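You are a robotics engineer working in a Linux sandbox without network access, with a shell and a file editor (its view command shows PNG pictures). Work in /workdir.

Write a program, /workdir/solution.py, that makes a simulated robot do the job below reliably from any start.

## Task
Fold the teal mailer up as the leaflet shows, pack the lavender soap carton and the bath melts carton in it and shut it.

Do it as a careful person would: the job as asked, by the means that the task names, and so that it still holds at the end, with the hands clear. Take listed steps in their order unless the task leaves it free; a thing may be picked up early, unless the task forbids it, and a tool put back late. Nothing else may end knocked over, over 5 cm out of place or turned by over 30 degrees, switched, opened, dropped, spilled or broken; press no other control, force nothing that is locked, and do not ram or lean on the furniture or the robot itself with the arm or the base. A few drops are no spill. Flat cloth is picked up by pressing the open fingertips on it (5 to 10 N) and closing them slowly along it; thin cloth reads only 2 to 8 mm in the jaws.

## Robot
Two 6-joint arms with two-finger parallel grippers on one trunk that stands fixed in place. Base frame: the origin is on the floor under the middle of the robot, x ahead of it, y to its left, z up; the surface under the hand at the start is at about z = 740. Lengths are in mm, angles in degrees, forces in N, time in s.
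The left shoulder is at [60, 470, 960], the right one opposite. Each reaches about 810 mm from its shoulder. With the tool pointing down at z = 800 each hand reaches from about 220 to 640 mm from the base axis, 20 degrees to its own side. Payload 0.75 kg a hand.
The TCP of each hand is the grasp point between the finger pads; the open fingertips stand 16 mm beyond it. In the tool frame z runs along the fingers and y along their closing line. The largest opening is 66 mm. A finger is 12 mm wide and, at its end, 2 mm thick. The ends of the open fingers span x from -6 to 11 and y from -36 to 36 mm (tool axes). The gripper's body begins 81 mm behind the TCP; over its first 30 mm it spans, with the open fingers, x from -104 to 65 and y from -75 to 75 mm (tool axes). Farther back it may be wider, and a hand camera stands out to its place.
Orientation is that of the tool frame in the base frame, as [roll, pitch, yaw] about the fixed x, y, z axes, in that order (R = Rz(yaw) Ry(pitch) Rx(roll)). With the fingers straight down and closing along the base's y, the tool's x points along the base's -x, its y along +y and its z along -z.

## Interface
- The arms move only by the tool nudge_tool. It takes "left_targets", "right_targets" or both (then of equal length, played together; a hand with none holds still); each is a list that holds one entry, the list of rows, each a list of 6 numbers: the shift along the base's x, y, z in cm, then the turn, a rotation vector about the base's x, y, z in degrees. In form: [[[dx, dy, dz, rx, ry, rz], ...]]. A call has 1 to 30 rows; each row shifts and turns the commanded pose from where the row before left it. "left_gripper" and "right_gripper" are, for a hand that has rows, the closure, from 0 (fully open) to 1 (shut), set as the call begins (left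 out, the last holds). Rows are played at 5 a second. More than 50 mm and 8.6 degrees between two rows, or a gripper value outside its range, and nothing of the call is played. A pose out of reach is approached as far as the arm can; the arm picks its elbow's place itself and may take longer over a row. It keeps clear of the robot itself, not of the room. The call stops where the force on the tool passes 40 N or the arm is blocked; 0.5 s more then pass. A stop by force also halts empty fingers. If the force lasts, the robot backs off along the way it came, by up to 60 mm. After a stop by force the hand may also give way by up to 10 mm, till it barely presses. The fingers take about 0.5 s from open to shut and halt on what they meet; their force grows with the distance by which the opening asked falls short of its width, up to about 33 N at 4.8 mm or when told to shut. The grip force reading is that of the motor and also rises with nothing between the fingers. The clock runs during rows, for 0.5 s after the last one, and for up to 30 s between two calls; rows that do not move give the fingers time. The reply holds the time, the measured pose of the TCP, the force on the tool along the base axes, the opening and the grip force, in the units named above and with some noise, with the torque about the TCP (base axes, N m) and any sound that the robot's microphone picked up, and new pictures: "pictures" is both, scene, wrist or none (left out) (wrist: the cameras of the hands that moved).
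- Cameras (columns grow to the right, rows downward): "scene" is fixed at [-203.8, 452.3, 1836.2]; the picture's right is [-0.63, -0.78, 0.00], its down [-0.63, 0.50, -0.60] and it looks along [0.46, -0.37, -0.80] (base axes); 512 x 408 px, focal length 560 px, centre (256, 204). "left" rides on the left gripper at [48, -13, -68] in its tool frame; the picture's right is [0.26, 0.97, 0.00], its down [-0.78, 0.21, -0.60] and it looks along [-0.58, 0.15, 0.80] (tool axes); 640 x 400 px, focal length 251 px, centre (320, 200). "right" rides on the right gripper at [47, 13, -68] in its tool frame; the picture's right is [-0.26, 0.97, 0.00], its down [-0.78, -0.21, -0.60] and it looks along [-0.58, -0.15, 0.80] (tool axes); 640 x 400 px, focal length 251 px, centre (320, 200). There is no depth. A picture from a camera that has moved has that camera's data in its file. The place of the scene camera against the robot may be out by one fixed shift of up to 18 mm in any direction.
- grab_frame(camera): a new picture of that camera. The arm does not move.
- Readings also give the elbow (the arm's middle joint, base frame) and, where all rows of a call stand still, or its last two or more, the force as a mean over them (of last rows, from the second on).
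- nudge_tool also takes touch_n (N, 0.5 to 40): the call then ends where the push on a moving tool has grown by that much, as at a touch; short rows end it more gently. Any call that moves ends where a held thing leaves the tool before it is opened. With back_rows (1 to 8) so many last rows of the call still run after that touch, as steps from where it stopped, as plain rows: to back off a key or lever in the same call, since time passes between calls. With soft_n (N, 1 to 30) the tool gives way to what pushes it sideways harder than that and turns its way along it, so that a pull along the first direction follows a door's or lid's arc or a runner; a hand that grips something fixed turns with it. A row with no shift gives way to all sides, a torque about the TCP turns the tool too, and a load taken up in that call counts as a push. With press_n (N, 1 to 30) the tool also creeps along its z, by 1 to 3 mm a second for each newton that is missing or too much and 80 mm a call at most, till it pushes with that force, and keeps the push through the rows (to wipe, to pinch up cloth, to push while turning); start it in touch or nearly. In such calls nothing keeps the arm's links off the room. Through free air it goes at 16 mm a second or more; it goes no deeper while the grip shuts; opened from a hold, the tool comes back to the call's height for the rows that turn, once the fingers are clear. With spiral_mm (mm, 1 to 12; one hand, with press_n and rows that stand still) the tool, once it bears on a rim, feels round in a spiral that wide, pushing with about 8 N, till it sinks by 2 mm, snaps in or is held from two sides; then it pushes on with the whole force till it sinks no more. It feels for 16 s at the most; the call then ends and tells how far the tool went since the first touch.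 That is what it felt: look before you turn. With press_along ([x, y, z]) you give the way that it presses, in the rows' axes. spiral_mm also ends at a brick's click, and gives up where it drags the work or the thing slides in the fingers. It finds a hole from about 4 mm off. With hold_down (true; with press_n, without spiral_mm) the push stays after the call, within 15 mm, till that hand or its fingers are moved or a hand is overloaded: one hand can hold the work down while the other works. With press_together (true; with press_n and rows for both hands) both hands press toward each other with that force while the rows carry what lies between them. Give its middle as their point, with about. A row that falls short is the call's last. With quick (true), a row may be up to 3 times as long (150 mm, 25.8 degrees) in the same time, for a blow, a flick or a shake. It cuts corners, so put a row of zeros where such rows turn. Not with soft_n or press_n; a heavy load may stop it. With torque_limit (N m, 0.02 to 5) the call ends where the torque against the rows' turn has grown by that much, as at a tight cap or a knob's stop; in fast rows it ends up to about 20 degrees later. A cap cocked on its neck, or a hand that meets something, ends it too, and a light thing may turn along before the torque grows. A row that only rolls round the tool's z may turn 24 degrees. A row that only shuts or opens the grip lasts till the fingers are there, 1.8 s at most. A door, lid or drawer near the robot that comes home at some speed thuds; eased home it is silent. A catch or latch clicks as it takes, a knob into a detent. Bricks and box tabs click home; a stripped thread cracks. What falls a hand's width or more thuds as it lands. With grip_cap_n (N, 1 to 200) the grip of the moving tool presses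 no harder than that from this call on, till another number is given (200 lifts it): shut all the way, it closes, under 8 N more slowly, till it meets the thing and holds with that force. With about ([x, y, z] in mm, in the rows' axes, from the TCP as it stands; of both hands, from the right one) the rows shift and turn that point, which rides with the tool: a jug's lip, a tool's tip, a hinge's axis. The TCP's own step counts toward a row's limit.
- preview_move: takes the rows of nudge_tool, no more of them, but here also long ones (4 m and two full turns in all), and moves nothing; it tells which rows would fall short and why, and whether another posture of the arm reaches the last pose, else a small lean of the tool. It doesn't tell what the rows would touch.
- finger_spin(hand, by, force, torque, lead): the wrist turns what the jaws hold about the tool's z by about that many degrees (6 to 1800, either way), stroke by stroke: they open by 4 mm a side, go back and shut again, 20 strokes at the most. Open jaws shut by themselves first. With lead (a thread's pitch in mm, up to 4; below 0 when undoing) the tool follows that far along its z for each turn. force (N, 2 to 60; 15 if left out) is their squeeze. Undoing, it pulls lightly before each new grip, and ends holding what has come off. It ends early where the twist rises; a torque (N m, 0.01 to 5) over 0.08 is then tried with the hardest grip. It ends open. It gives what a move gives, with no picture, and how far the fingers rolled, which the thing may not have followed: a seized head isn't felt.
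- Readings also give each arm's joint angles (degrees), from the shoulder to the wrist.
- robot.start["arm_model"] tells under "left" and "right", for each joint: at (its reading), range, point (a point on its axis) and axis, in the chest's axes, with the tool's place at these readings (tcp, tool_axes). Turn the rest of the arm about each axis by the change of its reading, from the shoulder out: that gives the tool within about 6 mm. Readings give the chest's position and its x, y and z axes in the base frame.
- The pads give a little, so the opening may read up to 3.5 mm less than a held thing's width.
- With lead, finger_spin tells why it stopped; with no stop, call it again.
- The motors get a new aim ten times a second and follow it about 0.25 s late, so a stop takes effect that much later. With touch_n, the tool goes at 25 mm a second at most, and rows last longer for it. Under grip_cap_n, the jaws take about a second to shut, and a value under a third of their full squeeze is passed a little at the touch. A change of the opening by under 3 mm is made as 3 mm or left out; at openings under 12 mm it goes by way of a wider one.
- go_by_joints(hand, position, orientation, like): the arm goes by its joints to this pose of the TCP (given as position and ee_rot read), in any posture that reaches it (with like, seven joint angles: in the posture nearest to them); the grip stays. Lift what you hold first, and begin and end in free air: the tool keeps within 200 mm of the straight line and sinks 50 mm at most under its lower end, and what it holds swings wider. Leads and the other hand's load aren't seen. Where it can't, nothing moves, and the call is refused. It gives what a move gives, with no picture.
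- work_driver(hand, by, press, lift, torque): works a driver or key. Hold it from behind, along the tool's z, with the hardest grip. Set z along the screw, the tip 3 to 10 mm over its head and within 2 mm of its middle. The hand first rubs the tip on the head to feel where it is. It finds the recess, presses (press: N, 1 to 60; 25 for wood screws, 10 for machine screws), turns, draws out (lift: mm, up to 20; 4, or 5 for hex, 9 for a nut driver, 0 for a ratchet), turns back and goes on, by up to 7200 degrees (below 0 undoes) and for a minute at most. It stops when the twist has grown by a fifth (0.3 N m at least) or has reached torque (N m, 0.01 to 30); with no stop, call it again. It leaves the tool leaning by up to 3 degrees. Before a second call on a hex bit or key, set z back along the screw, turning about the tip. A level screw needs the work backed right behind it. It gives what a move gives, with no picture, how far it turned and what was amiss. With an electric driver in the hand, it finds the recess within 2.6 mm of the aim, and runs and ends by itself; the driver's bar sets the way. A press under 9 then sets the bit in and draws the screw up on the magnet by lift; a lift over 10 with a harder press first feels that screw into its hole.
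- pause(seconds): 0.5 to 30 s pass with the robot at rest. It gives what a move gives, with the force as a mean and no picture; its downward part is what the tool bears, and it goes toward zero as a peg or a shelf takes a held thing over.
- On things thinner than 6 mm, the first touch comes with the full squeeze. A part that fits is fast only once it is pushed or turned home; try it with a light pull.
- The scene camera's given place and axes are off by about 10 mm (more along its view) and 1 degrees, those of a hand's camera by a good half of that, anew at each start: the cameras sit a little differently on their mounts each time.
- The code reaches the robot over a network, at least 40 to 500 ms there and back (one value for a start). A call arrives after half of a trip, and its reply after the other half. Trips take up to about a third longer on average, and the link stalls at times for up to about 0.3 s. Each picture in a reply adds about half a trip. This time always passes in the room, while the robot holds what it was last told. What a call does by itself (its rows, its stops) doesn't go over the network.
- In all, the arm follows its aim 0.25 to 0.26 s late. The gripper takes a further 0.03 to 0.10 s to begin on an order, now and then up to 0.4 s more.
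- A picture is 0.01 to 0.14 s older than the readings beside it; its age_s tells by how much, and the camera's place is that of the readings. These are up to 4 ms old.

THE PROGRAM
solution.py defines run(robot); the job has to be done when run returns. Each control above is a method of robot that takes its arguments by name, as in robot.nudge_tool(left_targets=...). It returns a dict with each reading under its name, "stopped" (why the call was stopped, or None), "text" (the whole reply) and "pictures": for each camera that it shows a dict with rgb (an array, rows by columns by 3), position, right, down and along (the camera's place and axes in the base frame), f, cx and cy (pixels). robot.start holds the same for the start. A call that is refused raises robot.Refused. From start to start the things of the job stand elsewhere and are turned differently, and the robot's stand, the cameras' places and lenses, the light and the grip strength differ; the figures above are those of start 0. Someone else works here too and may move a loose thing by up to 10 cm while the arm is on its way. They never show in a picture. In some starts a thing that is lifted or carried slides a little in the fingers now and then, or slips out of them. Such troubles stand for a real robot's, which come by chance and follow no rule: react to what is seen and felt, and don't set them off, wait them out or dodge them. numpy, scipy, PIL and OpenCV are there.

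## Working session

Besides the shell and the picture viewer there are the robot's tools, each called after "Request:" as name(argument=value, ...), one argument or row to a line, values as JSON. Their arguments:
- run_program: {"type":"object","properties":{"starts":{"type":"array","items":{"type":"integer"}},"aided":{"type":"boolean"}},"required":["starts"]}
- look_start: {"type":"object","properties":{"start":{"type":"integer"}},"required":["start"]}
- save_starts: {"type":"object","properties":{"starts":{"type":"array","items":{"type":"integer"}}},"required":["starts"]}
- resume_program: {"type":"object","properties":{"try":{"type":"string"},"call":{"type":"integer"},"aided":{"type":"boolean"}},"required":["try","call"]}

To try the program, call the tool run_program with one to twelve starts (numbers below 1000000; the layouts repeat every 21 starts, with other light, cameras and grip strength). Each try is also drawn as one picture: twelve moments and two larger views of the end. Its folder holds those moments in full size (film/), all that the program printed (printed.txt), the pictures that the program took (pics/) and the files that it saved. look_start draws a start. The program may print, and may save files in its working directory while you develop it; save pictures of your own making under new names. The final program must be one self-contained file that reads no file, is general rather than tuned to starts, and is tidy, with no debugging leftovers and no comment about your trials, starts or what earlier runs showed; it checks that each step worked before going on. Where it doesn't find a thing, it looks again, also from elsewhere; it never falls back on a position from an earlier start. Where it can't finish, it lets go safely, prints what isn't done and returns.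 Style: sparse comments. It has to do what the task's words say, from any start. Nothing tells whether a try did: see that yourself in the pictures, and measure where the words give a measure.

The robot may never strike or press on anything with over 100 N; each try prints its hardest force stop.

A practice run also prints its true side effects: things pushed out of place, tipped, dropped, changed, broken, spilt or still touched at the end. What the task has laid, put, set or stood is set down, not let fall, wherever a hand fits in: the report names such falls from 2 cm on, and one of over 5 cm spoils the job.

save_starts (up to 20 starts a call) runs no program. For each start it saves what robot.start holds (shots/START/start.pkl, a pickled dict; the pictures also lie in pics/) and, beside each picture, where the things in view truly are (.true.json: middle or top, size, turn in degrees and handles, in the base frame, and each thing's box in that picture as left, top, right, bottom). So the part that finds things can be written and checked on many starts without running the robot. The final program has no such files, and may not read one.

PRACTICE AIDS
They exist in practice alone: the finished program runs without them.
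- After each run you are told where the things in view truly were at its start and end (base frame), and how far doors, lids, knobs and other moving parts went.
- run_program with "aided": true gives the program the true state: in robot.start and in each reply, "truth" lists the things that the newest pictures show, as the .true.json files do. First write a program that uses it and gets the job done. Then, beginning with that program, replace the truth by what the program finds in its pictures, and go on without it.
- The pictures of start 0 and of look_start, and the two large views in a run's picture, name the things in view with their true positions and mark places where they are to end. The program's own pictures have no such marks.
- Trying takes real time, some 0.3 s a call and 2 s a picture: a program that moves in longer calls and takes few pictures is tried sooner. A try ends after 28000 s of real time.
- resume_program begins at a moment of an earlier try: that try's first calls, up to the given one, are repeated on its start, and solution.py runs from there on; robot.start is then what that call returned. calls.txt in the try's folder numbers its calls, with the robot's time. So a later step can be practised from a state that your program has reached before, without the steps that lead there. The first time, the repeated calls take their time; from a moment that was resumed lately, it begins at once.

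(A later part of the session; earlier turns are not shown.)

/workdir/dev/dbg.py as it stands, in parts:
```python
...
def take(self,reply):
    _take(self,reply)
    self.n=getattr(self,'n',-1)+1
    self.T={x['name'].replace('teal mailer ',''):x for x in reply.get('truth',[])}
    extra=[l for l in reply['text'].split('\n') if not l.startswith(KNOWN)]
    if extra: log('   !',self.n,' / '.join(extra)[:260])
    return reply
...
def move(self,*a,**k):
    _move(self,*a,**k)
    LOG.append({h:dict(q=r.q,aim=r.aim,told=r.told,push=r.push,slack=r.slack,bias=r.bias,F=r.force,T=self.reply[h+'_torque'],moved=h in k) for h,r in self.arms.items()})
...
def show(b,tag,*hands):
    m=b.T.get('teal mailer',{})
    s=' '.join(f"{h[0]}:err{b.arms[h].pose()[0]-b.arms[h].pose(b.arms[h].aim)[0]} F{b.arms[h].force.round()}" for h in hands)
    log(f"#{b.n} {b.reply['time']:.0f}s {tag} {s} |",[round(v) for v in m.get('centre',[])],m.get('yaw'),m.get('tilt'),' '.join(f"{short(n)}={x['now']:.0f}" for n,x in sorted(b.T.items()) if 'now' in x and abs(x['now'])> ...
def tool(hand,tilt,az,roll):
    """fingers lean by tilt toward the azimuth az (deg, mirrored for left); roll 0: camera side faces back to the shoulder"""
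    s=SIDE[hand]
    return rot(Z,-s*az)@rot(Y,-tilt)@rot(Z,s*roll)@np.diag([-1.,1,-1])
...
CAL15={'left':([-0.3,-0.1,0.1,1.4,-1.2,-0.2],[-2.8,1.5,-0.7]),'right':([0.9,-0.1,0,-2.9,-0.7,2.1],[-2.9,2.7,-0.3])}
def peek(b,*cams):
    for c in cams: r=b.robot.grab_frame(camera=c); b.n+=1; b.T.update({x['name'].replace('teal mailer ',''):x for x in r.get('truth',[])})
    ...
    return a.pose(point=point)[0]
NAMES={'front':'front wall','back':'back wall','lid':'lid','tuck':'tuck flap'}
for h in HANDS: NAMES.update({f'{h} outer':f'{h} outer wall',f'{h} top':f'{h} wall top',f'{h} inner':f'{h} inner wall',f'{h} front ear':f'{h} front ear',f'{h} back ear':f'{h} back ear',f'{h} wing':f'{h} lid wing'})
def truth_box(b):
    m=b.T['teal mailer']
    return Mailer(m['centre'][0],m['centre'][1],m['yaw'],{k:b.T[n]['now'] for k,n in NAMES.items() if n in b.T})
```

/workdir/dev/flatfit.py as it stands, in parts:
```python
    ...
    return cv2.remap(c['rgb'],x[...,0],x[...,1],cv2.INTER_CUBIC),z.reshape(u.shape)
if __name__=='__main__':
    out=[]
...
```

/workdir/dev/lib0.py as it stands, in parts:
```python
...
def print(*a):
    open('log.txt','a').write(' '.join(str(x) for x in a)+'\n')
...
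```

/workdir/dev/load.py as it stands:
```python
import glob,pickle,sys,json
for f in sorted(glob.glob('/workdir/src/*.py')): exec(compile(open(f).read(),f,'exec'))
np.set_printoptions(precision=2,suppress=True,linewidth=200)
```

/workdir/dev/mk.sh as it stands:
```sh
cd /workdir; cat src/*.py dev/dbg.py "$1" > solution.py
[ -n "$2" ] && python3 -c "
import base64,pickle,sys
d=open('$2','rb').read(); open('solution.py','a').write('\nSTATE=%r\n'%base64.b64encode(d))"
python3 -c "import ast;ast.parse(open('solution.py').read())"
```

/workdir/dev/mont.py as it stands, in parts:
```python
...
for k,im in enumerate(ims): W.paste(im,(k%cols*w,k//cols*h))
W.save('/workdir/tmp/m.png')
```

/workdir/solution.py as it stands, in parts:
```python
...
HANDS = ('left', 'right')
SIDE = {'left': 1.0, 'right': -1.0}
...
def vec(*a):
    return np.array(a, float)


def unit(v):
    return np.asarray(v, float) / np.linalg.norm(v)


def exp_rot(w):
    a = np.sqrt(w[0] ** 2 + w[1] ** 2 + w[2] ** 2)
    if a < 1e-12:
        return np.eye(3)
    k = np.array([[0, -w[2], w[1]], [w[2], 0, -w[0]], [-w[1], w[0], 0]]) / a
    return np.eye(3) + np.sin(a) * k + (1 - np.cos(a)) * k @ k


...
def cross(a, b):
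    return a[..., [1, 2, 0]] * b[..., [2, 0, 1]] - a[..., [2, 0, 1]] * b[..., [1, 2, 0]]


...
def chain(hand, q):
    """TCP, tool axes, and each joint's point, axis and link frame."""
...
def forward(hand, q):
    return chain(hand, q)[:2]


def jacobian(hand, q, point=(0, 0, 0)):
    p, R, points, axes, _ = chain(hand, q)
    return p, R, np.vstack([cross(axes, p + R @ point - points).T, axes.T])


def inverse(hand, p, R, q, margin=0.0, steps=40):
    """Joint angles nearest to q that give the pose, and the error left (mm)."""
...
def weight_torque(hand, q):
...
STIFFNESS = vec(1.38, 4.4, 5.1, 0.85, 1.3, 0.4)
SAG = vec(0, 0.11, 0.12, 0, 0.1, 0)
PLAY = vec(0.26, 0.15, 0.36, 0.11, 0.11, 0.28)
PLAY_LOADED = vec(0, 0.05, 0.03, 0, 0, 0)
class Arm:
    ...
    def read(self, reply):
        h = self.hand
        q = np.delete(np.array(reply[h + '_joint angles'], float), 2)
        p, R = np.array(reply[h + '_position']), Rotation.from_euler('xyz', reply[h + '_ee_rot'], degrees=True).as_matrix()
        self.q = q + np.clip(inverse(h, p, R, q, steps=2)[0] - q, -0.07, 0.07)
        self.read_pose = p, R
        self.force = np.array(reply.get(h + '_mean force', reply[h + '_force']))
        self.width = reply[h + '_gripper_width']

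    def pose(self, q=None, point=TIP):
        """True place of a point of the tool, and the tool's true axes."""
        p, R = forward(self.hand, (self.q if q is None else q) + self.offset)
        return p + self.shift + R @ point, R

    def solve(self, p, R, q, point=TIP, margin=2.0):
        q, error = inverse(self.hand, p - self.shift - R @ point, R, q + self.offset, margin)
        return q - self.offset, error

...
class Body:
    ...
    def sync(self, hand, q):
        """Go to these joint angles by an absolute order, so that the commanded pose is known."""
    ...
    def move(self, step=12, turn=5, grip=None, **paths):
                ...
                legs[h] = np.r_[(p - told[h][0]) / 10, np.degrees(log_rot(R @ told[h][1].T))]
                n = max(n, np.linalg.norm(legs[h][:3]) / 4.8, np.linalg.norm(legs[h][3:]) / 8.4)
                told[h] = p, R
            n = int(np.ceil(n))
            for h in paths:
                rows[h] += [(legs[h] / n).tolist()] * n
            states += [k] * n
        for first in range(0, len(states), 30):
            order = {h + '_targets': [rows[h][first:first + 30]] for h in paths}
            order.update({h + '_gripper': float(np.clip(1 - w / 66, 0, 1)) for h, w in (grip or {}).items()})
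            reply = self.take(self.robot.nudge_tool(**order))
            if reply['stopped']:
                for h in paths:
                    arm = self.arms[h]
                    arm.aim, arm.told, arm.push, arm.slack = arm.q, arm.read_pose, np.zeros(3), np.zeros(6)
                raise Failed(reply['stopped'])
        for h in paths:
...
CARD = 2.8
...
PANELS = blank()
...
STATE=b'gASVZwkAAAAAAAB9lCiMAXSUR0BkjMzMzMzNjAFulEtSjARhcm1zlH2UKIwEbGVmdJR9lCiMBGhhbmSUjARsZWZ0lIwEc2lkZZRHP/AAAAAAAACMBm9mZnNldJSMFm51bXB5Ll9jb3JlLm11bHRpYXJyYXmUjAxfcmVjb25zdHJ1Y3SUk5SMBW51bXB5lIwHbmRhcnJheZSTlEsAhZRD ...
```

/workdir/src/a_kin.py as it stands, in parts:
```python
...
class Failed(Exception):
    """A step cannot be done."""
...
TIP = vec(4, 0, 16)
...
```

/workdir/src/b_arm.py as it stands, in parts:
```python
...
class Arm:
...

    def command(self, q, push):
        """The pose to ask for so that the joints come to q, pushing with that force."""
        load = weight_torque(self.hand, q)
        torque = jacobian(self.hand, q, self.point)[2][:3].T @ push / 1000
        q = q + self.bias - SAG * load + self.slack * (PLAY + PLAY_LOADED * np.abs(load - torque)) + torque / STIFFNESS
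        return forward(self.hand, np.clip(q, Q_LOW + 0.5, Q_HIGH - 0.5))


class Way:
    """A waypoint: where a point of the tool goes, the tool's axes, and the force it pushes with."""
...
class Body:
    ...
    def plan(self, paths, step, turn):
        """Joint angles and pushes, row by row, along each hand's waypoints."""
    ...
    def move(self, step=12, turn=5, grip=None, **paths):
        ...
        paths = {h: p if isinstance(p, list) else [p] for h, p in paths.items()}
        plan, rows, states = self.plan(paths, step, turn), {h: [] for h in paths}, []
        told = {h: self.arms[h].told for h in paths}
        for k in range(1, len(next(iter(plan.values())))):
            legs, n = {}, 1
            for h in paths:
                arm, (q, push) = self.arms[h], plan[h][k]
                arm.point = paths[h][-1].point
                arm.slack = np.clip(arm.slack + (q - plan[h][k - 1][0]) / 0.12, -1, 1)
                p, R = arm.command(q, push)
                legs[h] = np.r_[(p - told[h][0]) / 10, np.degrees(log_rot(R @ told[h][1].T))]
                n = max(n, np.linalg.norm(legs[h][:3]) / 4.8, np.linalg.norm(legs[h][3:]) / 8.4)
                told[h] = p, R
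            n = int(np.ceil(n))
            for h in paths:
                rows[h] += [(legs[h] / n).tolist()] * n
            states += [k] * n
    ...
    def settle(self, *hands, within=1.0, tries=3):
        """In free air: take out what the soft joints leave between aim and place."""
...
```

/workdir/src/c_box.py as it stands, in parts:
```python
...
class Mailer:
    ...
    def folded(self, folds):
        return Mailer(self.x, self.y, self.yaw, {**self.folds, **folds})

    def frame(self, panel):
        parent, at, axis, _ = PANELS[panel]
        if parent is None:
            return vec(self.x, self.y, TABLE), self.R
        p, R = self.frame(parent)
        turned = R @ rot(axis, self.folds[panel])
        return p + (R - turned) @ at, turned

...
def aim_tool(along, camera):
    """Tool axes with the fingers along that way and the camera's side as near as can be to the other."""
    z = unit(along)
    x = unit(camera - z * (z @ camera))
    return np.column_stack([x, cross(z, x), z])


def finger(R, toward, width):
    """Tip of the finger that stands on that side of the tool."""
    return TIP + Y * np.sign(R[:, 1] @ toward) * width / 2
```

```bash
cd /workdir; cat > dev/mock.py <<'E'
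"""Offline stand-in (my own guess of the physics) for designing motions. usage: python3 dev/mock.py [x y yaw] ; runs solution.py"""
import sys,os,pickle,copy,time,mujoco,numpy as np,cv2
from scipy.spatial import ConvexHull
exec(open('/workdir/dev/load.py').read())
def f(a): return ' '.join('%.6g'%x for x in np.ravel(a))
MESH=[];HULL={}
def geom(name,pts,attr):
    pts=np.array(pts,float); MESH.append(f'<mesh name="{name}" vertex="{f(pts/1000)}"/>'); HULL[name]=pts
    return f'<geom name="{name}" type="mesh" mesh="{name}" {attr}/>'
def boxp(x,y,z): return [(a,b,c) for a in x for b in y for c in z]
def build(x,y,yaw,cartons,mu=1.3,mut=.5):
    MESH.clear(); s=''; act=''; eq=''
    for h in HANDS:
        p,R,pts,axes,_=chain(h,np.zeros(6)); last=np.zeros(3); A=f'contype="{2 if h=="left" else 4}" conaffinity="{1+(4 if h=="left" else 2)}" friction="{mu}" mass="0"'
        for j in range(6):
            K=STIFFNESS[j]*57.3
            s+=f'<body name="{h}{j}" pos="{f((pts[j]-last)/1000)}" gravcomp="1"><inertial pos="0 0 0" mass=".4" diaginertia=".002 .002 .002"/><joint name="{h}{j}" axis="{f(axes[j])}" armature=".05" damping="{K*.08}" frictionloss="{STIFFNESS[j]*(PLAY[j]+3*PLAY_LOADED[j])}" solimpfriction=".99 .999 .001" solreffriction=".004 1"/>'
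            act+=f'<position joint="{h}{j}" kp="{K}"/>'; last=pts[j]
            if j in(1,2,3): s+=geom(f'{h[0]}_link{j}',[e+vec(a,b,c) for e in (np.zeros(3),pts[j+1]-pts[j]) for a,b,c in boxp((-22,22),(-35,35),(-22,22))],A)
        s+=f'<body name="{h}tool" pos="{f((p-last)/1000)}" xyaxes="{f(R[:,0])} {f(R[:,1])}" gravcomp="1">'
        s+=geom(h[0]+'_rail',boxp((-30,33),(-55,55),(-111,-81)),A)+geom(h[0]+'_motor',boxp((-30,30),(-35,35),(-200,-111)),A)+geom(h[0]+'_bracket',boxp((-104,-30),(-23,23),(-140,-81)),A)
        s+=geom(h[0]+'_cam',boxp((33,65),np.array((-25,25))-13*SIDE[h],(-111,-66)),A)
        for g,n in((1,'p'),(-1,'m')):
            s+=f'<body name="{h}f{n}" gravcomp="1"><inertial pos="0 0 0" mass=".08" diaginertia="1e-4 1e-4 1e-4"/><joint name="{h}f{n}" type="slide" axis="0 {g} 0" damping="80" armature=".5"/>'
            s+=geom(f'{h[0]}_tip{n}',boxp((-1,9),(0,2*g),(16,))+boxp((-6,14),(.5*g,6.5*g),(1,)),A)
            s+=geom(f'{h[0]}_finger{n}',boxp((-6,14),(.5*g,6.5*g),(1,))+boxp((-23,29),(2.3*g,22*g),(-50,)),A)+geom(f'{h[0]}_carr{n}',boxp((-23,29),(3*g,25*g),(-50,))+boxp((-23,29),(3*g,42*g),(-81,-100)),A)+'</body>'
            act+=f'<position joint="{h}f{n}" kp="14000" forcerange="-33 33"/>'
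        eq+=f'<joint joint1="{h}fp" joint2="{h}fm" solref=".004 1"/>'
        s+='</body>'*7
    def panel(n,origin):
        parent,at,axis,out=PANELS[n]; o=f'<body name="{n}" pos="{f((at-origin)/1000)}">' if parent else f'<body name="base" pos="{x/1000} {y/1000} .7414" euler="0 0 {yaw}">'
        lim=140
        o+=f'<joint name="{n}" axis="{f(axis)}" range="-30 {lim}" damping=".002" armature="2e-5" solreflimit=".004 1" solimplimit=".99 .999 .001"/>' if parent else '<freejoint/>'
        o+=geom(n,[vec(u,v,w)-at for u,v in out for w in(0,CARD)],f'density="180" friction="{mut}"')
        return o+''.join(panel(c,at) for c in PANELS if PANELS[c][0]==n)+'</body>'
    s+=panel('base',None)
    for n,(cx,cy,cyaw,size) in cartons.items():
        s+=f'<body name="{n}" pos="{cx/1000} {cy/1000} {.74+size[2]/2000}" euler="0 0 {cyaw}"><freejoint/>'+geom(n,boxp(*[(-d/2,d/2) for d in size]),f'mass=".05" friction="{mut}"')+'</body>'
    HULL['table']=np.array(boxp((100,900),(-700,700),(739,740)))
    s+=f'<geom name="table" type="plane" size="2 2 1" pos="0 0 .74" friction="{mut}"/><body name="deck">'+geom('deck',boxp((-100,185),(-400,400),(825,845)),'')+'</body>'
    ex=''.join(f'<exclude body1="{h} outer" body2="{h} inner"/><exclude body1="base" body2="{h} inner"/>' for h in HANDS)
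    for h in HANDS: eq+=''.join(f'<joint name="{h} {n}" joint1="{h} {n}" polycoef="1.5708 0 0 0 0" active="false" solref=".02 1"/>' for n in('outer','top','inner'))
    return mujoco.MjModel.from_xml_string(f'<mujoco><option timestep=".001" integrator="implicitfast" cone="elliptic" impratio="10"/><default><geom solref=".004 1" solimp=".97 .995 .001"/></default><asset>{"".join(MESH)}</asset><worldbody>{s}</worldbody><contact>{ex}</contact><equality>{eq}</equality><actuator>{act}</actuator></mujoco>')
LONG={'front':'front wall','back':'back wall','lid':'lid','tuck':'tuck flap'}
for h in HANDS: LONG.update({f'{h} outer':f'{h} outer wall',f'{h} top':f'{h} wall top',f'{h} inner':f'{h} inner wall',f'{h} front ear':f'{h} front ear',f'{h} back ear':f'{h} back ear',f'{h} wing':f'{h} lid wing'})
class Mock:
    class Refused(Exception): pass
    mock=True
    def __init__(s,x=348,y=19,yaw=-96,cartons={},stiff=1,**k):
        s.m=m=build(x,y,yaw,cartons,**k); s.d=d=mujoco.MjData(m); s.cartons=cartons
        s.qa={h:[m.joint(f'{h}{j}').qposadr[0] for j in range(6)] for h in HANDS}; s.names=list(LONG); s.ha=np.array([m.joint(n).qposadr[0] for n in s.names]); s.hj=[m.joint(n).id for n in s.names]
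        s.k=stiff*1.3e-3*np.array([np.ptp(PANELS[n][3]@np.abs(PANELS[n][2][:2])) for n in s.names]); s.rest=np.zeros(len(s.k)); s.most=s.rest.copy()
        s.cmd={};s.q={};s.lag={};s.w={};s.wl={};s.cap={};s.frames=[];s.seen={}
        for h in HANDS:
            q=vec(41,12,88,0,80,41); s.q[h]=q; s.lag[h]=q.copy(); s.cmd[h]=forward(h,q); d.qpos[s.qa[h]]=np.radians(q); s.w[h]=s.wl[h]=66.
            for n in 'pm': d.qpos[m.joint(f'{h}f{n}').qposadr[0]]=.033
        s.spin(.3); s.start=s.reply()
    def set_folds(s,folds,rest=None):
        for n,a in folds.items():
            i=s.names.index(n); s.d.qpos[s.ha[i]]=np.radians(a); s.rest[i]=(rest or {}).get(n,a); s.most[i]=s.rest[i]/.6
        s.spin(.5); s.start=s.reply()
    def force(s,h):
        i=8*HANDS.index(h); J=jacobian(h,np.degrees(s.d.qpos[s.qa[h]]))[2].copy(); J[:3]/=1000
        return -np.linalg.solve(J@J.T+1e-6*np.eye(6),J@s.d.actuator_force[i:i+6])
    def spin(s,T,goal=None):
        m,d=s.m,s.d; n=int(round(T/.02)); q0=dict(s.q); ft=np.zeros(6)
        for k in range(n):
            for i,h in enumerate(HANDS):
                if goal and h in goal: s.q[h]=q0[h]+(goal[h]-q0[h])*(k+1)/n
                s.lag[h]+=(s.q[h]-s.lag[h])*.02/.12
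                if k%5==0: s.cap[h]=SAG*weight_torque(h,s.lag[h])
                d.ctrl[8*i:8*i+6]=np.radians(s.lag[h]+s.cap[h]); s.wl[h]+=np.clip(s.w[h]-s.wl[h],-2.6,2.6); d.ctrl[8*i+6:8*i+8]=(s.wl[h]-(2 if s.wl[h]<.1 else 0))/2000
            a=np.degrees(d.qpos[s.ha]); s.most=np.maximum(s.most,a)
            s.rest=np.maximum(s.rest,.52*(a-9)); s.rest+=np.maximum(np.minimum(.6*a,a-8)-s.rest,0)*.02/3.5; s.rest=np.minimum(s.rest,a+10+.4*s.most)
            m.qpos_spring[s.ha]=np.radians(s.rest); m.jnt_stiffness[s.hj]=s.k*(1+1.5*np.exp(-s.most/20))
            mujoco.mj_step(m,d,20)
            for h in HANDS:
                e=[m.equality(f'{h} {x}').id for x in('outer','top','inner')]
                if not d.eq_active[e[0]]:
                    b=d.body(f'{h} inner'); t=d.body('base').xmat.reshape(3,3).T@(b.xpos+b.xmat.reshape(3,3)@vec(-.0635*SIDE[h],0,0)-d.body('base').xpos)*1000
                    if abs(t[0])>84.5 and t[2]<1.5 and abs(a[s.names.index(h+' outer')]-90)<8: d.eq_active[e]=1; s.sound='click'
            if k%3==0:
                for c in range(d.ncon):
                    g=[m.geom(x).name for x in d.contact[c].geom]
                    if any(x[1]=='_' for x in g) or 'deck' in g:
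                        mujoco.mj_contactForce(m,d,c,ft); key='~'.join(sorted(g,key=lambda x:x[1]!='_')); s.seen[key]=max(s.seen.get(key,0),np.linalg.norm(ft[:3]))
            if goal and k%3==0 and max(np.linalg.norm(s.force(h)[:3]) for h in goal)>40: return 'force'
    def reply(s,stopped=None):
        d=s.d; r=dict(time=round(d.time,1),stopped=stopped,text=(stopped or '')+getattr(s,'sound','') or 'time',pictures={}); s.sound=''
        for h in HANDS:
            q=np.degrees(d.qpos[s.qa[h]]); p,R=forward(h,q); F=s.force(h)
            r.update({h+'_position':p,h+'_ee_rot':Rotation.from_matrix(R).as_euler('xyz',degrees=True),h+'_joint angles':np.insert(q,2,0),h+'_force':F[:3],h+'_torque':F[3:],h+'_gripper_width':round(2000*d.joint(h+'fp').qpos[0],1),h+'_grip_force':0})
        def item(n,name): b=d.body(n); R=b.xmat.reshape(3,3); return dict(name=name,centre=list(b.xpos*1000),yaw=round(np.degrees(np.arctan2(R[1,0],R[0,0])),1),tilt=round(np.degrees(np.arccos(min(1,R[2,2])))))
        r['truth']=[item('base','teal mailer')]+[item(n,n) for n in s.cartons]+[dict(name='teal mailer '+LONG[n],now=np.degrees(d.qpos[a])) for n,a in zip(s.names,s.ha)]
        return r
    def nudge_tool(s,**k):
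        rows={h:k[h+'_targets'][0] for h in HANDS if h+'_targets' in k}; stop=None
        for h in rows:
            if h+'_gripper' in k: s.w[h]=66*(1-k[h+'_gripper'])
        for i in range(len(next(iter(rows.values())))):
            goal={}
            for h in rows:
                x=np.array(rows[h][i]); p,R=s.cmd[h]; s.cmd[h]=p+x[:3]*10,exp_rot(np.radians(x[3:]))@R; goal[h]=inverse(h,*s.cmd[h],s.q[h])[0]
            stop=s.spin(.2,goal)
            if stop:
                for h in rows: s.q[h]=np.degrees(s.d.qpos[s.qa[h]]); s.cmd[h]=forward(h,s.q[h])
                break
        s.spin(.6); return s.reply(stop)
    def go_by_joints(s,hand,position,orientation,like):
        s.cmd[hand]=np.array(position),Rotation.from_euler('xyz',orientation,degrees=True).as_matrix()
        s.spin(1.5,{hand:inverse(hand,*s.cmd[hand],np.delete(np.array(like),2))[0]}); s.spin(.6); return s.reply()
    def pause(s,seconds): s.spin(seconds); return s.reply()
    def grab_frame(s,camera): return s.reply()
    def contacts(s):
        o=' '.join(f'{k}:{v:.0f}' for k,v in s.seen.items() if v>.3); s.seen={}; return o
    def draw(s,tag='',az=200,el=30,sc=1.0):
        d=s.d; c=d.body('base').xpos*1000+60*Z; a,e=np.radians([az,el]); back=vec(np.cos(a)*np.cos(e),np.sin(a)*np.cos(e),np.sin(e)); r=unit(np.cross(Z,back)); up=np.cross(back,r)
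        W,H=480,340; im=np.full((H,W,3),(200,215,220),'u1'); zb=np.full((H,W),-1e9); yy,xx=np.mgrid[:H,:W]
        for n,pts in HULL.items():
            if n in('table','deck') or 'link1' in n: continue
            b=d.body(s.m.geom(n).bodyid[0]); P=pts@b.xmat.reshape(3,3).T+b.xpos*1000-c; hull=ConvexHull(P); S=np.c_[W/2+sc*P@r,H/2-sc*P@up,P@back]
            col=vec(90,90,200) if n[:2]=='l_' else vec(200,110,90) if n[:2]=='r_' else vec(190,180,40) if n in PANELS else vec(40,200,230)
            for t,eqn in zip(hull.simplices,hull.equations):
                if eqn[:3]@back<.01: continue
                mk=np.zeros((H,W),'u1'); cv2.fillConvexPoly(mk,(S[t,:2]*16).astype('i4'),1,8,4); i=np.nonzero(mk)
                if not len(i[0]): continue
                z=np.clip(np.c_[i[1],i[0],np.ones(len(i[0]))]@np.linalg.lstsq(np.c_[S[t,:2],np.ones(3)],S[t,2],rcond=None)[0],S[t,2].min(),S[t,2].max()); ok=z>zb[i]; i=i[0][ok],i[1][ok]
                zb[i]=z[ok]; im[i]=col*(.65+.35*eqn[:3]@unit(vec(-.4,.5,.8)))
        cv2.putText(im,tag,(4,14),0,.45,(0,0,0),1); s.frames.append(im)
    def save(s,cols=3):
        fr=s.frames+[s.frames[0]*0]*(-len(s.frames)%cols)
        cv2.imwrite('/workdir/tmp/m.png',np.vstack([np.hstack(fr[i:i+cols]) for i in range(0,len(fr),cols)]))
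if __name__=='__main__':
    os.chdir('/workdir/tmp'); open('log.txt','w'); ns={'__name__':'sol'}; exec(compile(open('../solution.py').read(),'solution.py','exec'),ns)
    ns['CAL15']={h:([0.]*6,[0.]*3) for h in HANDS}
    R=Mock(**eval('dict(%s)'%' '.join(sys.argv[1:]))); t=time.time(); ns['run'](R)
    print(open('log.txt').read(),f'real {time.time()-t:.0f}s')
    if R.frames: R.save()
E
python3 - <<'E'
s=open('/workdir/dev/dbg.py').read()
s=s.replace("""abs(x['now'])>0.7))""","""abs(x['now'])>1.5),b.robot.contacts() if hasattr(b.robot,'mock') else '')""")
s=s.replace("""f"{h[0]}:err{b.arms[h].pose()[0]-b.arms[h].pose(b.arms[h].aim)[0]} F{b.arms[h].force.round()}" for h in hands""","""f"{h[0]}:e{ints(b.arms[h].pose()[0]-b.arms[h].pose(b.arms[h].aim)[0])} F{ints(b.arms[h].force)}" for h in hands""")
s=s.replace("[round(v) for v in m.get('centre',[])],m.get('yaw'),m.get('tilt'),","ints(m.get('centre',[])[:2]),m.get('yaw'),m.get('tilt') or '',")
s+='''
def ints(v): return ','.join(str(int(round(x))) for x in v)
def snap(b,tag='',*cams,**k):
    if hasattr(b.robot,'mock'): b.robot.draw(tag,**k)
    else: peek(b,*cams)
def begin(robot):
    b=Body(robot)
    for h in HANDS:
        a=b.arms[h]; a.offset,a.shift=map(np.array,CAL15[h])
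        b.sync(h,a.solve(vec(340,250*SIDE[h],900),tool(h,10,60,0),vec(40,10,100,0,60,0))[0])
    peek(b,'scene'); return b
def wait(b,t): b.take(b.robot.pause(seconds=t))
'''
open('/workdir/dev/dbg.py','w').write(s)
E
sh dev/mk.sh dev/e8.py; python3 dev/mock.py
```

```text
   ! 4 force
Traceback (most recent call last):
  File "solution.py", line 367, in run
    try: main(robot)
         ~~~~^^^^^^^
  File "solution.py", line 419, in main
    b.move(left=Way(P(-50,0,30),RL),grip={'left':0},step=25); b.settle('left')
    ~~~~~~^^^^^^^^^^^^^^^^^^^^^^^^^^^^^^^^^^^^^^^^^^^^^^^^^^
  File "solution.py", line 354, in move
    _move(self,*a,**k)
    ~~~~~^^^^^^^^^^^^^
  File "solution.py", line 244, in move
    raise Failed(reply['stopped'])
sol.Failed: force

 real 0s
```

```bash
cd /workdir; python3 - <<'E'
s=open('/workdir/dev/mock.py').read()
s=s.replace("return -np.linalg.solve(J@J.T+1e-6*np.eye(6),J@s.d.actuator_force[i:i+6])","return np.linalg.solve(J@J.T+1e-6*np.eye(6),J@s.d.qfrc_constraint[i:i+6])")
open('/workdir/dev/mock.py','w').write(s)
E
python3 dev/mock.py
```

```text
touch left 4:2.8/0 2:1.9/1 0:1.9/3 -1:1.9/5 [ 0.4 -1.3  1.9]
CHECKPOINT held 14 16.3
touch right 4:3.2/0 2:1.8/0 0:0.3/0 -1:0.1/3 -2:0.1/7 [0.4 0.7 0.1]
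#30 33s in 5 [224.1   0.8   2.4] r:e1,0,2 F-9,-13,9 | 348,18 -95.9   l_tipp~base:5 l_tipm~base:5 r_tipm~table:8 r_tipm~right inner:7
#31 37s up [176.9  -1.5  70.9] r:e-1,2,-1 F-8,-11,1 | 348,18 -95.9   l_tipp~base:3 l_tipm~base:3 r_tipm~right inner:6
touch right 4:2.5/-0 2:0.9/0 0:0.3/3 -1:0.3/7 [-1.4 -0.9  0.3]
#48 50s in 15 [225.7   0.    0.7] r:e0,-2,0 F-10,-13,7 | 348,18 -95.9   l_tipp~base:3 l_tipm~base:3 r_tipm~table:12 r_tipm~right inner:7
#49 54s up [179.1   0.4  71. ] r:e0,0,-1 F-9,-11,1 | 348,18 -95.9  RIW=32 ROW=6 RWT=35 l_tipp~base:3 l_tipm~base:3 r_tipm~right inner:5
CHECKPOINT up 51 54.1
#52 56s off r:e1,0,2 F9,9,0 | 348,18 -95.9  RIW=13 RWT=14 l_tipp~base:3 l_tipm~base:3 r_tipm~right inner:1
#53 57s off r:e0,0,2 F9,9,-1 | 348,18 -95.9  RIW=13 RWT=14 l_tipp~base:2 l_tipm~base:2
 real 15s
```

```bash
cd /workdir; cat > tmp/t.py <<'E'
exec(open('/workdir/dev/load.py').read())
from PIL import Image,ImageDraw
D=[]
for f in glob.glob('runs/01[0-7]*/moves.pkl'):
    for L in pickle.load(open(f,'rb')):
        for h,r in L.items():
            if not r['moved']: continue
            qc=inverse(h,*r['told'],r['q'])[0]; J=jacobian(h,r['q'])[2].copy(); J[:3]/=1000
            D.append(np.r_[qc-r['q']+SAG*weight_torque(h,r['q']),-J.T@np.r_[r['F'],r['T']],r['slack'],h=='left'])
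D=np.array(D); im=Image.new('RGB',(1200,600),'white'); dr=ImageDraw.Draw(im)
for j in range(6):
    x,y=D[:,j],D[:,6+j]; sx,sy=np.abs(x).max(),np.abs(y).max(); ox,oy=200+400*(j%3),150+300*(j//3)
    dr.line((ox-190,oy,ox+190,oy),'gray'); dr.line((ox,oy-140,ox,oy+140),'gray'); dr.text((ox-190,oy-140),f'j{j+1} x {sx:.2f}deg y {sy:.2f}Nm','black')
    dr.line((ox-190,oy+140*STIFFNESS[j]*sx/sy,ox+190,oy-140*STIFFNESS[j]*sx/sy),'lightgreen')
    for a,b,s,l in zip(x,y,D[:,12+j],D[:,18]):
        px,py=ox+190*a/sx,oy-140*b/sy; (dr.rectangle if l else dr.ellipse)((px-2,py-2,px+2,py+2),'red' if s>0 else 'blue')
    A=np.c_[x,D[:,12+j],x*0+1]; c=np.linalg.lstsq(A,y,rcond=None)[0]; print(j,c,np.std(y-A@c).round(3))
im.save('tmp/m.png')
E
python3 tmp/t.py
```

```text
0 [ 1.38 -0.28 -0.01] 0.325
1 [ 2.81 -1.23 -0.21] 0.718
2 [ 2.   -0.06 -0.14] 0.54
3 [ 0.04 -0.06  0.06] 0.17
4 [ 0.76 -0.05 -0.1 ] 0.337
5 [0.01 0.02 0.01] 0.031
```

View /workdir/tmp/m.png

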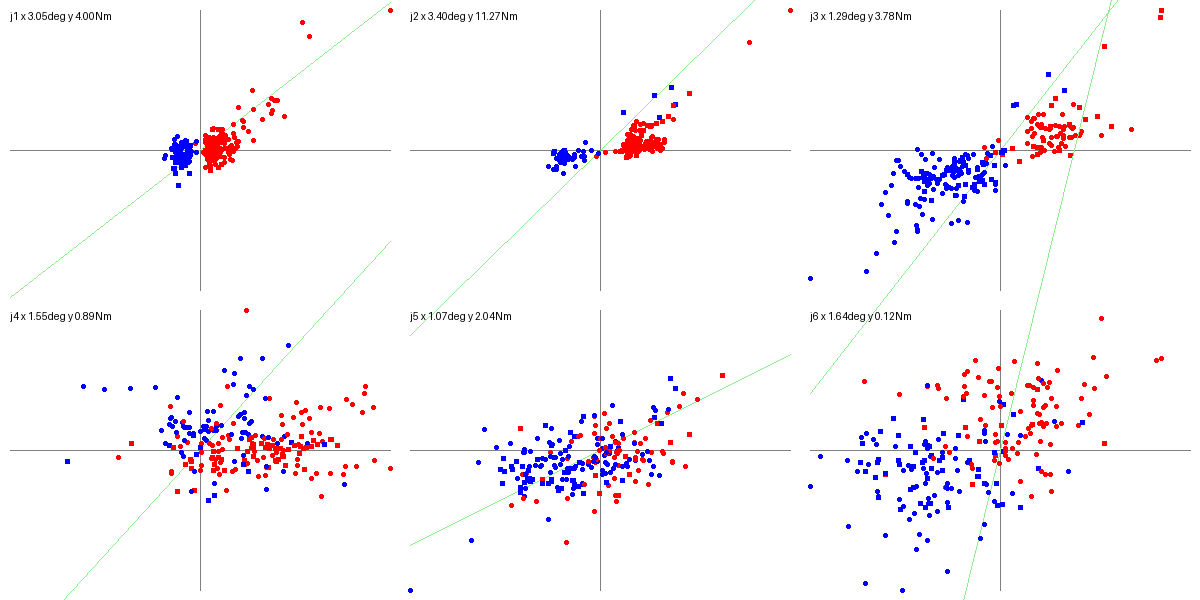

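```bash
cd /workdir; python3 - <<'E'
s=open('dev/mock.py').read()
s=s.replace("return np.linalg.solve(J@J.T+1e-6*np.eye(6),J@s.d.qfrc_constraint[i:i+6])","""d=s.d; t=d.qfrc_constraint.copy(); k=d.efc_type==1; t[d.efc_id[k]]-=.8*d.efc_force[k]
        return np.linalg.solve(J@J.T+1e-6*np.eye(6),J@t[i:i+6])""")
s=s.replace("s.k=stiff*1.3e-3*","s.k=stiff*1e-3*").replace("m.jnt_stiffness[s.hj]=s.k*(1+1.5*np.exp(-s.most/20))","m.jnt_stiffness[s.hj]=s.k*(.95+.0035*s.most)/np.radians(np.maximum(9,s.most-.52*(s.most-9)))")
s=s.replace("mu=1.3","mu=1.1")
open('dev/mock.py','w').write(s)
s=open('src/b_arm.py').read()
s=s.replace('''    def command(self, q, push):
        """The pose to ask for so that the joints come to q, pushing with that force."""
        load = weight_torque(self.hand, q)
        torque = jacobian(self.hand, q, self.point)[2][:3].T @ push / 1000
''','''    def posture(self, way):
        """Joint angles for a waypoint, with the wrist bent down."""
        best = None
        for roll in (0, 110, -110):
            q, error = self.solve(way.p, way.R, vec(45, 10, 100, 0, 60, roll), way.point)
            cost = 100 * error + 1000 * (q[4] < 8) + abs(q[3]) + abs(q[5]) / 2
            if error < 3 and (best is None or cost < best[0]):
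                best = cost, q
        if best is None:
            raise Failed(f'the {self.hand} arm cannot reach {way.p.round()}')
        return best[1]

    def torque(self, q, push):
        return jacobian(self.hand, q, self.point)[2][:3].T @ push / 1000

    def command(self, q, push):
        """The pose to ask for so that the joints come to q, pushing with that force."""
        load, torque = weight_torque(self.hand, q), self.torque(q, push)
''')
s=s.replace("arm.slack = np.clip(arm.slack + (q - plan[h][k - 1][0]) / 0.12, -1, 1)","""strain = arm.torque(q, push - plan[h][k - 1][1]) / STIFFNESS
                arm.slack = np.clip(arm.slack + (q - plan[h][k - 1][0] + 0.3 * strain) / 0.12, -1, 1)""")
open('src/b_arm.py','w').write(s)
E
cat > src/f_job.py <<'E'


# ---------------------------------------------------------------- the job

def other(hand):
    return HANDS[hand == 'left']


def sin(degrees):
    return np.sin(np.radians(degrees))


def cos(degrees):
    return np.cos(np.radians(degrees))


class Job:
    def __init__(self, robot):
        self.robot, self.body = robot, Body(robot)
        self.arms = self.body.arms
        self.box = None

    def tool(self, hand, tilt, bearing, camera):
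        """Tool axes: leaning by tilt toward the hand's own side (bearing 0), the lid (90) or the robot (-90)."""
        out = -SIDE[hand] * self.box.U
        back = sin(tilt) * (cos(bearing) * out + sin(bearing) * self.box.V) + cos(tilt) * Z
        return aim_tool(-back, cos(camera) * out + sin(camera) * self.box.V)

    def spot(self, hand, u, v, w=0.0, panel='base', folds=()):
        """A point of the mailer, with u counted toward that hand's side."""
        name = panel if panel in PANELS else f'{hand} {panel}'
        folds = {n if n in PANELS else f'{hand} {n}': a for n, a in dict(folds).items()}
        return self.box.folded(folds).at(-SIDE[hand] * u, v, w, name)

    def go(self, hand, ways, width=None, step=12):
        self.body.move(step=step, grip=None if width is None else {hand: width}, **{hand: ways})

    def wait(self, seconds):
        self.body.take(self.robot.pause(seconds=seconds))

    def travel(self, hand, way, width=None, then=()):
        """Swing through free air to a waypoint."""
        self.body.move(step=45, turn=12, grip=None if width is None else {hand: width},
                       **{hand: [Way(q=self.arms[hand].posture(way), point=way.point), *then]})

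    def withdraw(self, hand, distance=60, width=None):
        """Take the hand back along its fingers and up."""
        arm = self.arms[hand]
        p, R = arm.pose(arm.aim)
        self.go(hand, [Way(p + 8 * Z), Way(p + 8 * Z - distance * R[:, 2])], width, 25)

    def plant(self, hand, p, force, point=TIP):
        """Set a fingertip down from just above and press; gives the place where it bears."""
        arm = self.arms[hand]
        self.go(hand, Way(p + 7 * Z, point=point), step=8)
        self.body.settle(hand, within=1.5)
        for depth in (0, 2, 4, 6, 8, 11):
            self.go(hand, [Way(p - depth * Z, point=point), Way(push=-min(force, 6) * Z, point=point)], step=4)
            at = arm.pose(point=point)[0]
            if arm.force[2] > 3.5 and at[2] > p[2] - depth - 0.3:
                break
        else:
            raise Failed(f'the {hand} hand found nothing to press on')
        arm.aim = arm.solve(at, arm.pose(arm.aim)[1], arm.aim, point)[0]
        if force > 6:
            self.go(hand, Way(push=-force * Z, point=point))
        return at

    def hold(self, hand, u, v, tilt=35, bearing=-20, camera=-20, force=16):
        """Press the mailer to the table with the shut fingers."""
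        R = self.tool(hand, tilt, bearing, camera)
        p = self.spot(hand, u, v, CARD)
        self.travel(hand, Way(p + 20 * Z - 70 * R[:, 2], R), 0, [Way(p + 20 * Z)])
        self.plant(hand, p + 5 * sin(tilt) * Z, force)

    def pry(self, hand, edge, crease, R, angle, width=30):
        """Raise a flat panel's edge: bear against it along the table, and carry it up by friction."""
        out = unit((edge - crease) * vec(1, 1, 0))
        length = (edge - crease) @ out
        point = finger(R, out, width)
        point[0] += 5 * np.clip(-4 * R[2, 0], -1, 1)
        self.travel(hand, Way(edge + 4 * out + 45 * Z, R, point=point), width)
        at = self.plant(hand, edge + 4 * out, 5, point)
        pivot = at - out * ((at - crease) @ out)
        ways = [Way(pivot + (length - 1) * out, push=-4 * out - 5 * Z, point=point), Way(push=-4 * out - Z, point=point)]
        for a in np.linspace(0, angle, 6)[1:]:
            along = cos(a) * out + sin(a) * Z
            ways.append(Way(pivot + (length - 1) * along, push=-4 * along, point=point))
        self.go(hand, ways, step=7)
        show(self.body, 'pried', hand)
        self.go(hand, [Way(pivot + (length + 6) * along, point=point), Way(pivot + (length + 14) * out + 20 * Z, point=point)], step=20)
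        return point
E
cat >> dev/dbg.py <<'E'
def job(robot):
    j=Job(robot); b=j.body
    if 'STATE' in globals():
        d=pickle.loads(base64.b64decode(STATE)); b.n=d['n']
        for h in HANDS: b.arms[h].__dict__.update(d['arms'][h])
    else:
        for h in HANDS:
            a=b.arms[h]; a.offset,a.shift=map(np.array,CAL15[h])
            b.sync(h,a.solve(vec(300,330*SIDE[h],900),tool(h,10,60,0),vec(40,10,100,0,60,0))[0])
    peek(b,'scene'); j.box=truth_box(b); return j,b
def locate(self,*a,**k): self.box=truth_box(self.body)
Job.locate=locate
E
cat > dev/e12.py <<'E'
def main(robot):
    j,b=job(robot); h='right'; o='left'
    j.hold(o,10,10); show(b,'hold',o); j.locate()
    j.pry(h,j.spot(h,136,187),j.spot(h,82.2,187),j.tool(h,18,0,-90),45); show(b,'off',h); j.locate()
    def way(a,u,s,w,t,be): return Way(j.spot(h,u,56.3+s,w,'back',{'back':a}),j.tool(h,t,be,0))
    j.go(h,[way(0,150,130,15,48,0),way(0,140,130,7,48,0),way(0,128,130,7,48,0)],0,10); show(b,'under',h); snap(b,'under',az=300)
    for a,u,s,w,t,be in((15,124,130,0,55,0),(30,115,130,-3,65,5),(50,100,130,-3,70,15),(70,80,128,-3,70,25),(90,65,125,-3,65,30),(105,55,125,-3,55,30)):
        j.go(h,way(a,u,s,w,t,be)); show(b,f'{a} {ints(j.arms[h].q)}',h)
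        if a in(30,70,105): snap(b,str(a),az=300)
    j.wait(3); j.go(h,[way(80,55,125,-3,60,30),way(55,75,125,-3,70,30)],step=20); show(b,'rel',h)
    j.withdraw(o); j.locate(); j.hold(o,150,10,35,-20); j.locate()
    for a,u,s,w,t,be in((80,55,125,-3,60,30),(105,40,125,-3,50,30),(120,30,125,-3,40,25),(138,25,125,-3,35,15)):
        j.go(h,way(a,u,s,w,t,be)); show(b,f'{a} {ints(j.arms[h].q)}',h)
    snap(b,'138'); j.wait(7); j.go(h,[way(110,40,125,-3,50,30),way(70,55,125,-3,65,30)],step=20); show(b,'rel',h); snap(b,'end')
E
sh dev/mk.sh dev/e12.py; python3 dev/mock.py x=310,y=0,yaw=-90
```

```text
#10 15s hold l:e0,0,0 F2,-3,18 | 310,0 -90.0   l_tipp~base:5 l_tipm~base:5
#17 30s pried r:e1,-2,1 F-1,-4,-1 | 311,1 -88.5  BW=3 L=2 RLW=33 l_tipp~base:5 l_tipm~base:5 r_tipm~table:11 r_tipm~right wing:5
#18 31s off r:e2,1,7 F3,2,0 | 311,1 -88.5  RLW=13 l_tipp~base:7 l_tipm~base:7 r_tipm~right wing:3
#19 36s under r:e3,-7,-3 F-4,-5,2 | 312,1 -88.2  RLW=13 l_tipp~base:8 l_tipm~base:8 r_tipp~right wing:5 r_tipm~right wing:3
#20 38s 15 22,48,87,75,52,-124 r:e2,-3,3 F2,0,-2 | 312,1 -88.0  BW=6 L=3 RLW=32 l_tipp~base:9 l_tipm~base:9 r_tipp~right wing:3 r_tipm~right wing:2
#21 39s 30 20,50,86,80,63,-118 r:e3,-5,-4 F-2,-2,0 | 312,1 -88.0  BW=11 L=5 RLW=42 l_tipp~base:9 l_tipm~base:9 r_tipp~right wing:2
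#22 40s 50 21,49,82,77,73,-90 r:e2,-4,1 F-2,-2,-3 | 312,1 -87.9  BW=28 L=3 RLW=66 l_tipp~base:10 l_tipm~base:10 r_tipp~right wing:2 r_tipm~right wing:2
#23 42s 70 24,47,80,73,79,-72 r:e7,-7,2 F-1,-3,-2 | 312,1 -87.9  BW=42 L=5 RLW=87 l_tipp~base:10 l_tipm~base:10 r_tipp~right wing:2 r_tipm~right wing:2
#24 43s 90 29,41,85,69,76,-71 r:e10,-7,6 F5,-2,0 | 312,1 -87.8  BW=58 L=8 RLW=105 l_tipp~base:10 l_tipm~base:10 r_tipp~right wing:2 r_tipm~right wing:2
#25 44s 105 36,35,92,63,67,-75 r:e1,0,5 F3,2,0 | 312,1 -87.8  BW=30 RLW=54 l_tipp~base:10 l_tipm~base:10 r_tipp~right wing:2 r_tipm~right wing:2
#27 49s rel r:e0,0,-1 F-4,-2,1 | 312,1 -87.8  BW=25 RLW=54 l_tipp~base:9 l_tipm~base:9
#33 60s 80 31,44,77,63,76,-69 r:e1,0,6 F3,2,0 | 311,2 -87.8  BW=25 RLW=54 l_tipp~base:9 l_tipm~base:9 l_tipp~left outer:9 l_tipm~left outer:9
#34 62s 105 39,35,88,57,65,-72 r:e1,0,6 F3,2,0 | 311,2 -87.8  BW=25 RLW=54 l_tipp~left outer:9 l_tipm~left outer:9
#35 63s 120 46,29,95,50,53,-70 r:e1,0,5 F2,2,0 | 311,2 -87.8  BW=25 RLW=54 l_tipp~left outer:7 l_tipm~left outer:7
#36 65s 138 52,26,103,49,39,-73 r:e1,1,5 F2,2,0 | 311,2 -87.8  BW=25 RLW=54 l_tipp~left outer:4 l_tipm~left outer:4
#38 74s rel r:e0,0,-1 F-4,-2,1 | 311,2 -87.8  BW=25 RLW=54 l_tipp~left outer:5 l_tipm~left outer:5
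 real 14s
```

```bash
cd /workdir; python3 - <<'E'
s=open('dev/mock.py').read()
s=s.replace("if k%5==0: s.cap[h]=SAG*weight_torque(h,s.lag[h])","if k%5==0: w=weight_torque(h,s.lag[h]); s.cap[h]=SAG*w; m.dof_frictionloss[8*i:8*i+6]=STIFFNESS*(PLAY+PLAY_LOADED*np.abs(w))")
open('dev/mock.py','w').write(s)
E
cat > dev/e12.py <<'E'
def main(robot):
    j,b=job(robot); h='right'; o='left'
    j.hold(o,10,10); show(b,'hold',o); j.locate()
    m=j.box; out=m.U
    R=aim_tool(-(Z+np.tan(np.radians(30))*out+np.tan(np.radians(15))*m.V),out)
    j.pry(h,j.spot(h,30,285),j.spot(h,30,229.3),R,55); show(b,'off',h); j.locate()
    def way(a,u,w,t,lid=8):
        m=j.box; f={'back':a,'lid':lid,'tuck':18}; n=m.folded(f).frame('tuck')[1][:,2]
        along=-(sin(t)*m.U+cos(t)*Z); R=aim_tool(along,-np.cross(n,m.U))
        return Way(j.spot(h,u,266,w,'tuck',f),R,point=finger(R,-n,30))
    j.go(h,Way(j.arms[h].pose()[0]+30*Z))
    j.travel(h,way(0,100,20,48,0),30,[way(0,95,-7,48,0)]); b.settle(h)
    j.go(h,[way(0,68,-7,48,0)],30,10); show(b,'under',h); snap(b,'under','right',az=300)
    for a,u,w,t in((3,62,-7,60),(15,57,-3,75),(30,55,0,80),(50,55,0,80),(75,55,0,80),(100,55,0,80)):
        j.go(h,way(a,u,w,t)); show(b,f'{a} {ints(j.arms[h].q)}',h)
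        if a in(30,100): snap(b,str(a),'right','scene',az=300)
    j.wait(3); j.go(h,[way(75,55,0,80,4),way(55,55,0,80,0),way(55,120,0,80,0)],step=20); show(b,'rel',h)
    j.withdraw(o); j.locate(); j.hold(o,150,10,35,-20); j.locate()
    def way(a,u,s,w,t,be): return Way(j.spot(h,u,56.3+s,w,'back',{'back':a}),j.tool(h,t,be,-90))
    j.travel(h,way(50,170,125,-25,70,25),0,[way(50,80,125,-25,70,25)])
    for a,u,s,w,t,be in((80,55,120,-3,60,30),(105,40,115,-3,50,30),(120,30,110,-3,40,25),(138,25,110,-3,35,15)):
        j.go(h,way(a,u,s,w,t,be)); show(b,f'{a} {ints(j.arms[h].q)}',h)
    snap(b,'138'); j.wait(7); j.go(h,[way(110,40,115,-3,50,30),way(70,55,125,-3,65,30)],step=20); show(b,'rel',h); snap(b,'end')
E
sh dev/mk.sh dev/e12.py; python3 dev/mock.py x=310,y=0,yaw=-90
```

```text
#7 13s hold l:e0,0,0 F1,-2,20 | 310,0 -90.0   l_tipp~base:5 l_tipm~base:5
ile "solution.py", line 536, in main
    j.pry(h,j.spot(h,30,285),j.spot(h,30,229.3),R,55); show(b,'off',h); j.locate()
    ~~~~~^^^^^^^^^^^^^^^^^^^^^^^^^^^^^^^^^^^^^^^^^^^^
  File "solution.py", line 431, in pry
    self.travel(hand, Way(edge + 4 * out + 45 * Z, R, point=point), width)
    ~~~~~~~~~~~^^^^^^^^^^^^^^^^^^^^^^^^^^^^^^^^^^^^^^^^^^^^^^^^^^^^^^^^^^^
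  File "solution.py", line 393, in travel
    **{hand: [Way(q=self.arms[hand].posture(way), point=way.point), *then]})
                    ~~~~~~~~~~~~~~~~~~~~~~~^^^^^
  File "solution.py", line 158, in posture
    raise Failed(f'the {self.hand} arm cannot reach {way.p.round()}')
sol.Failed: the right arm cannot reach [599. -30. 785.]

 real 2s
```

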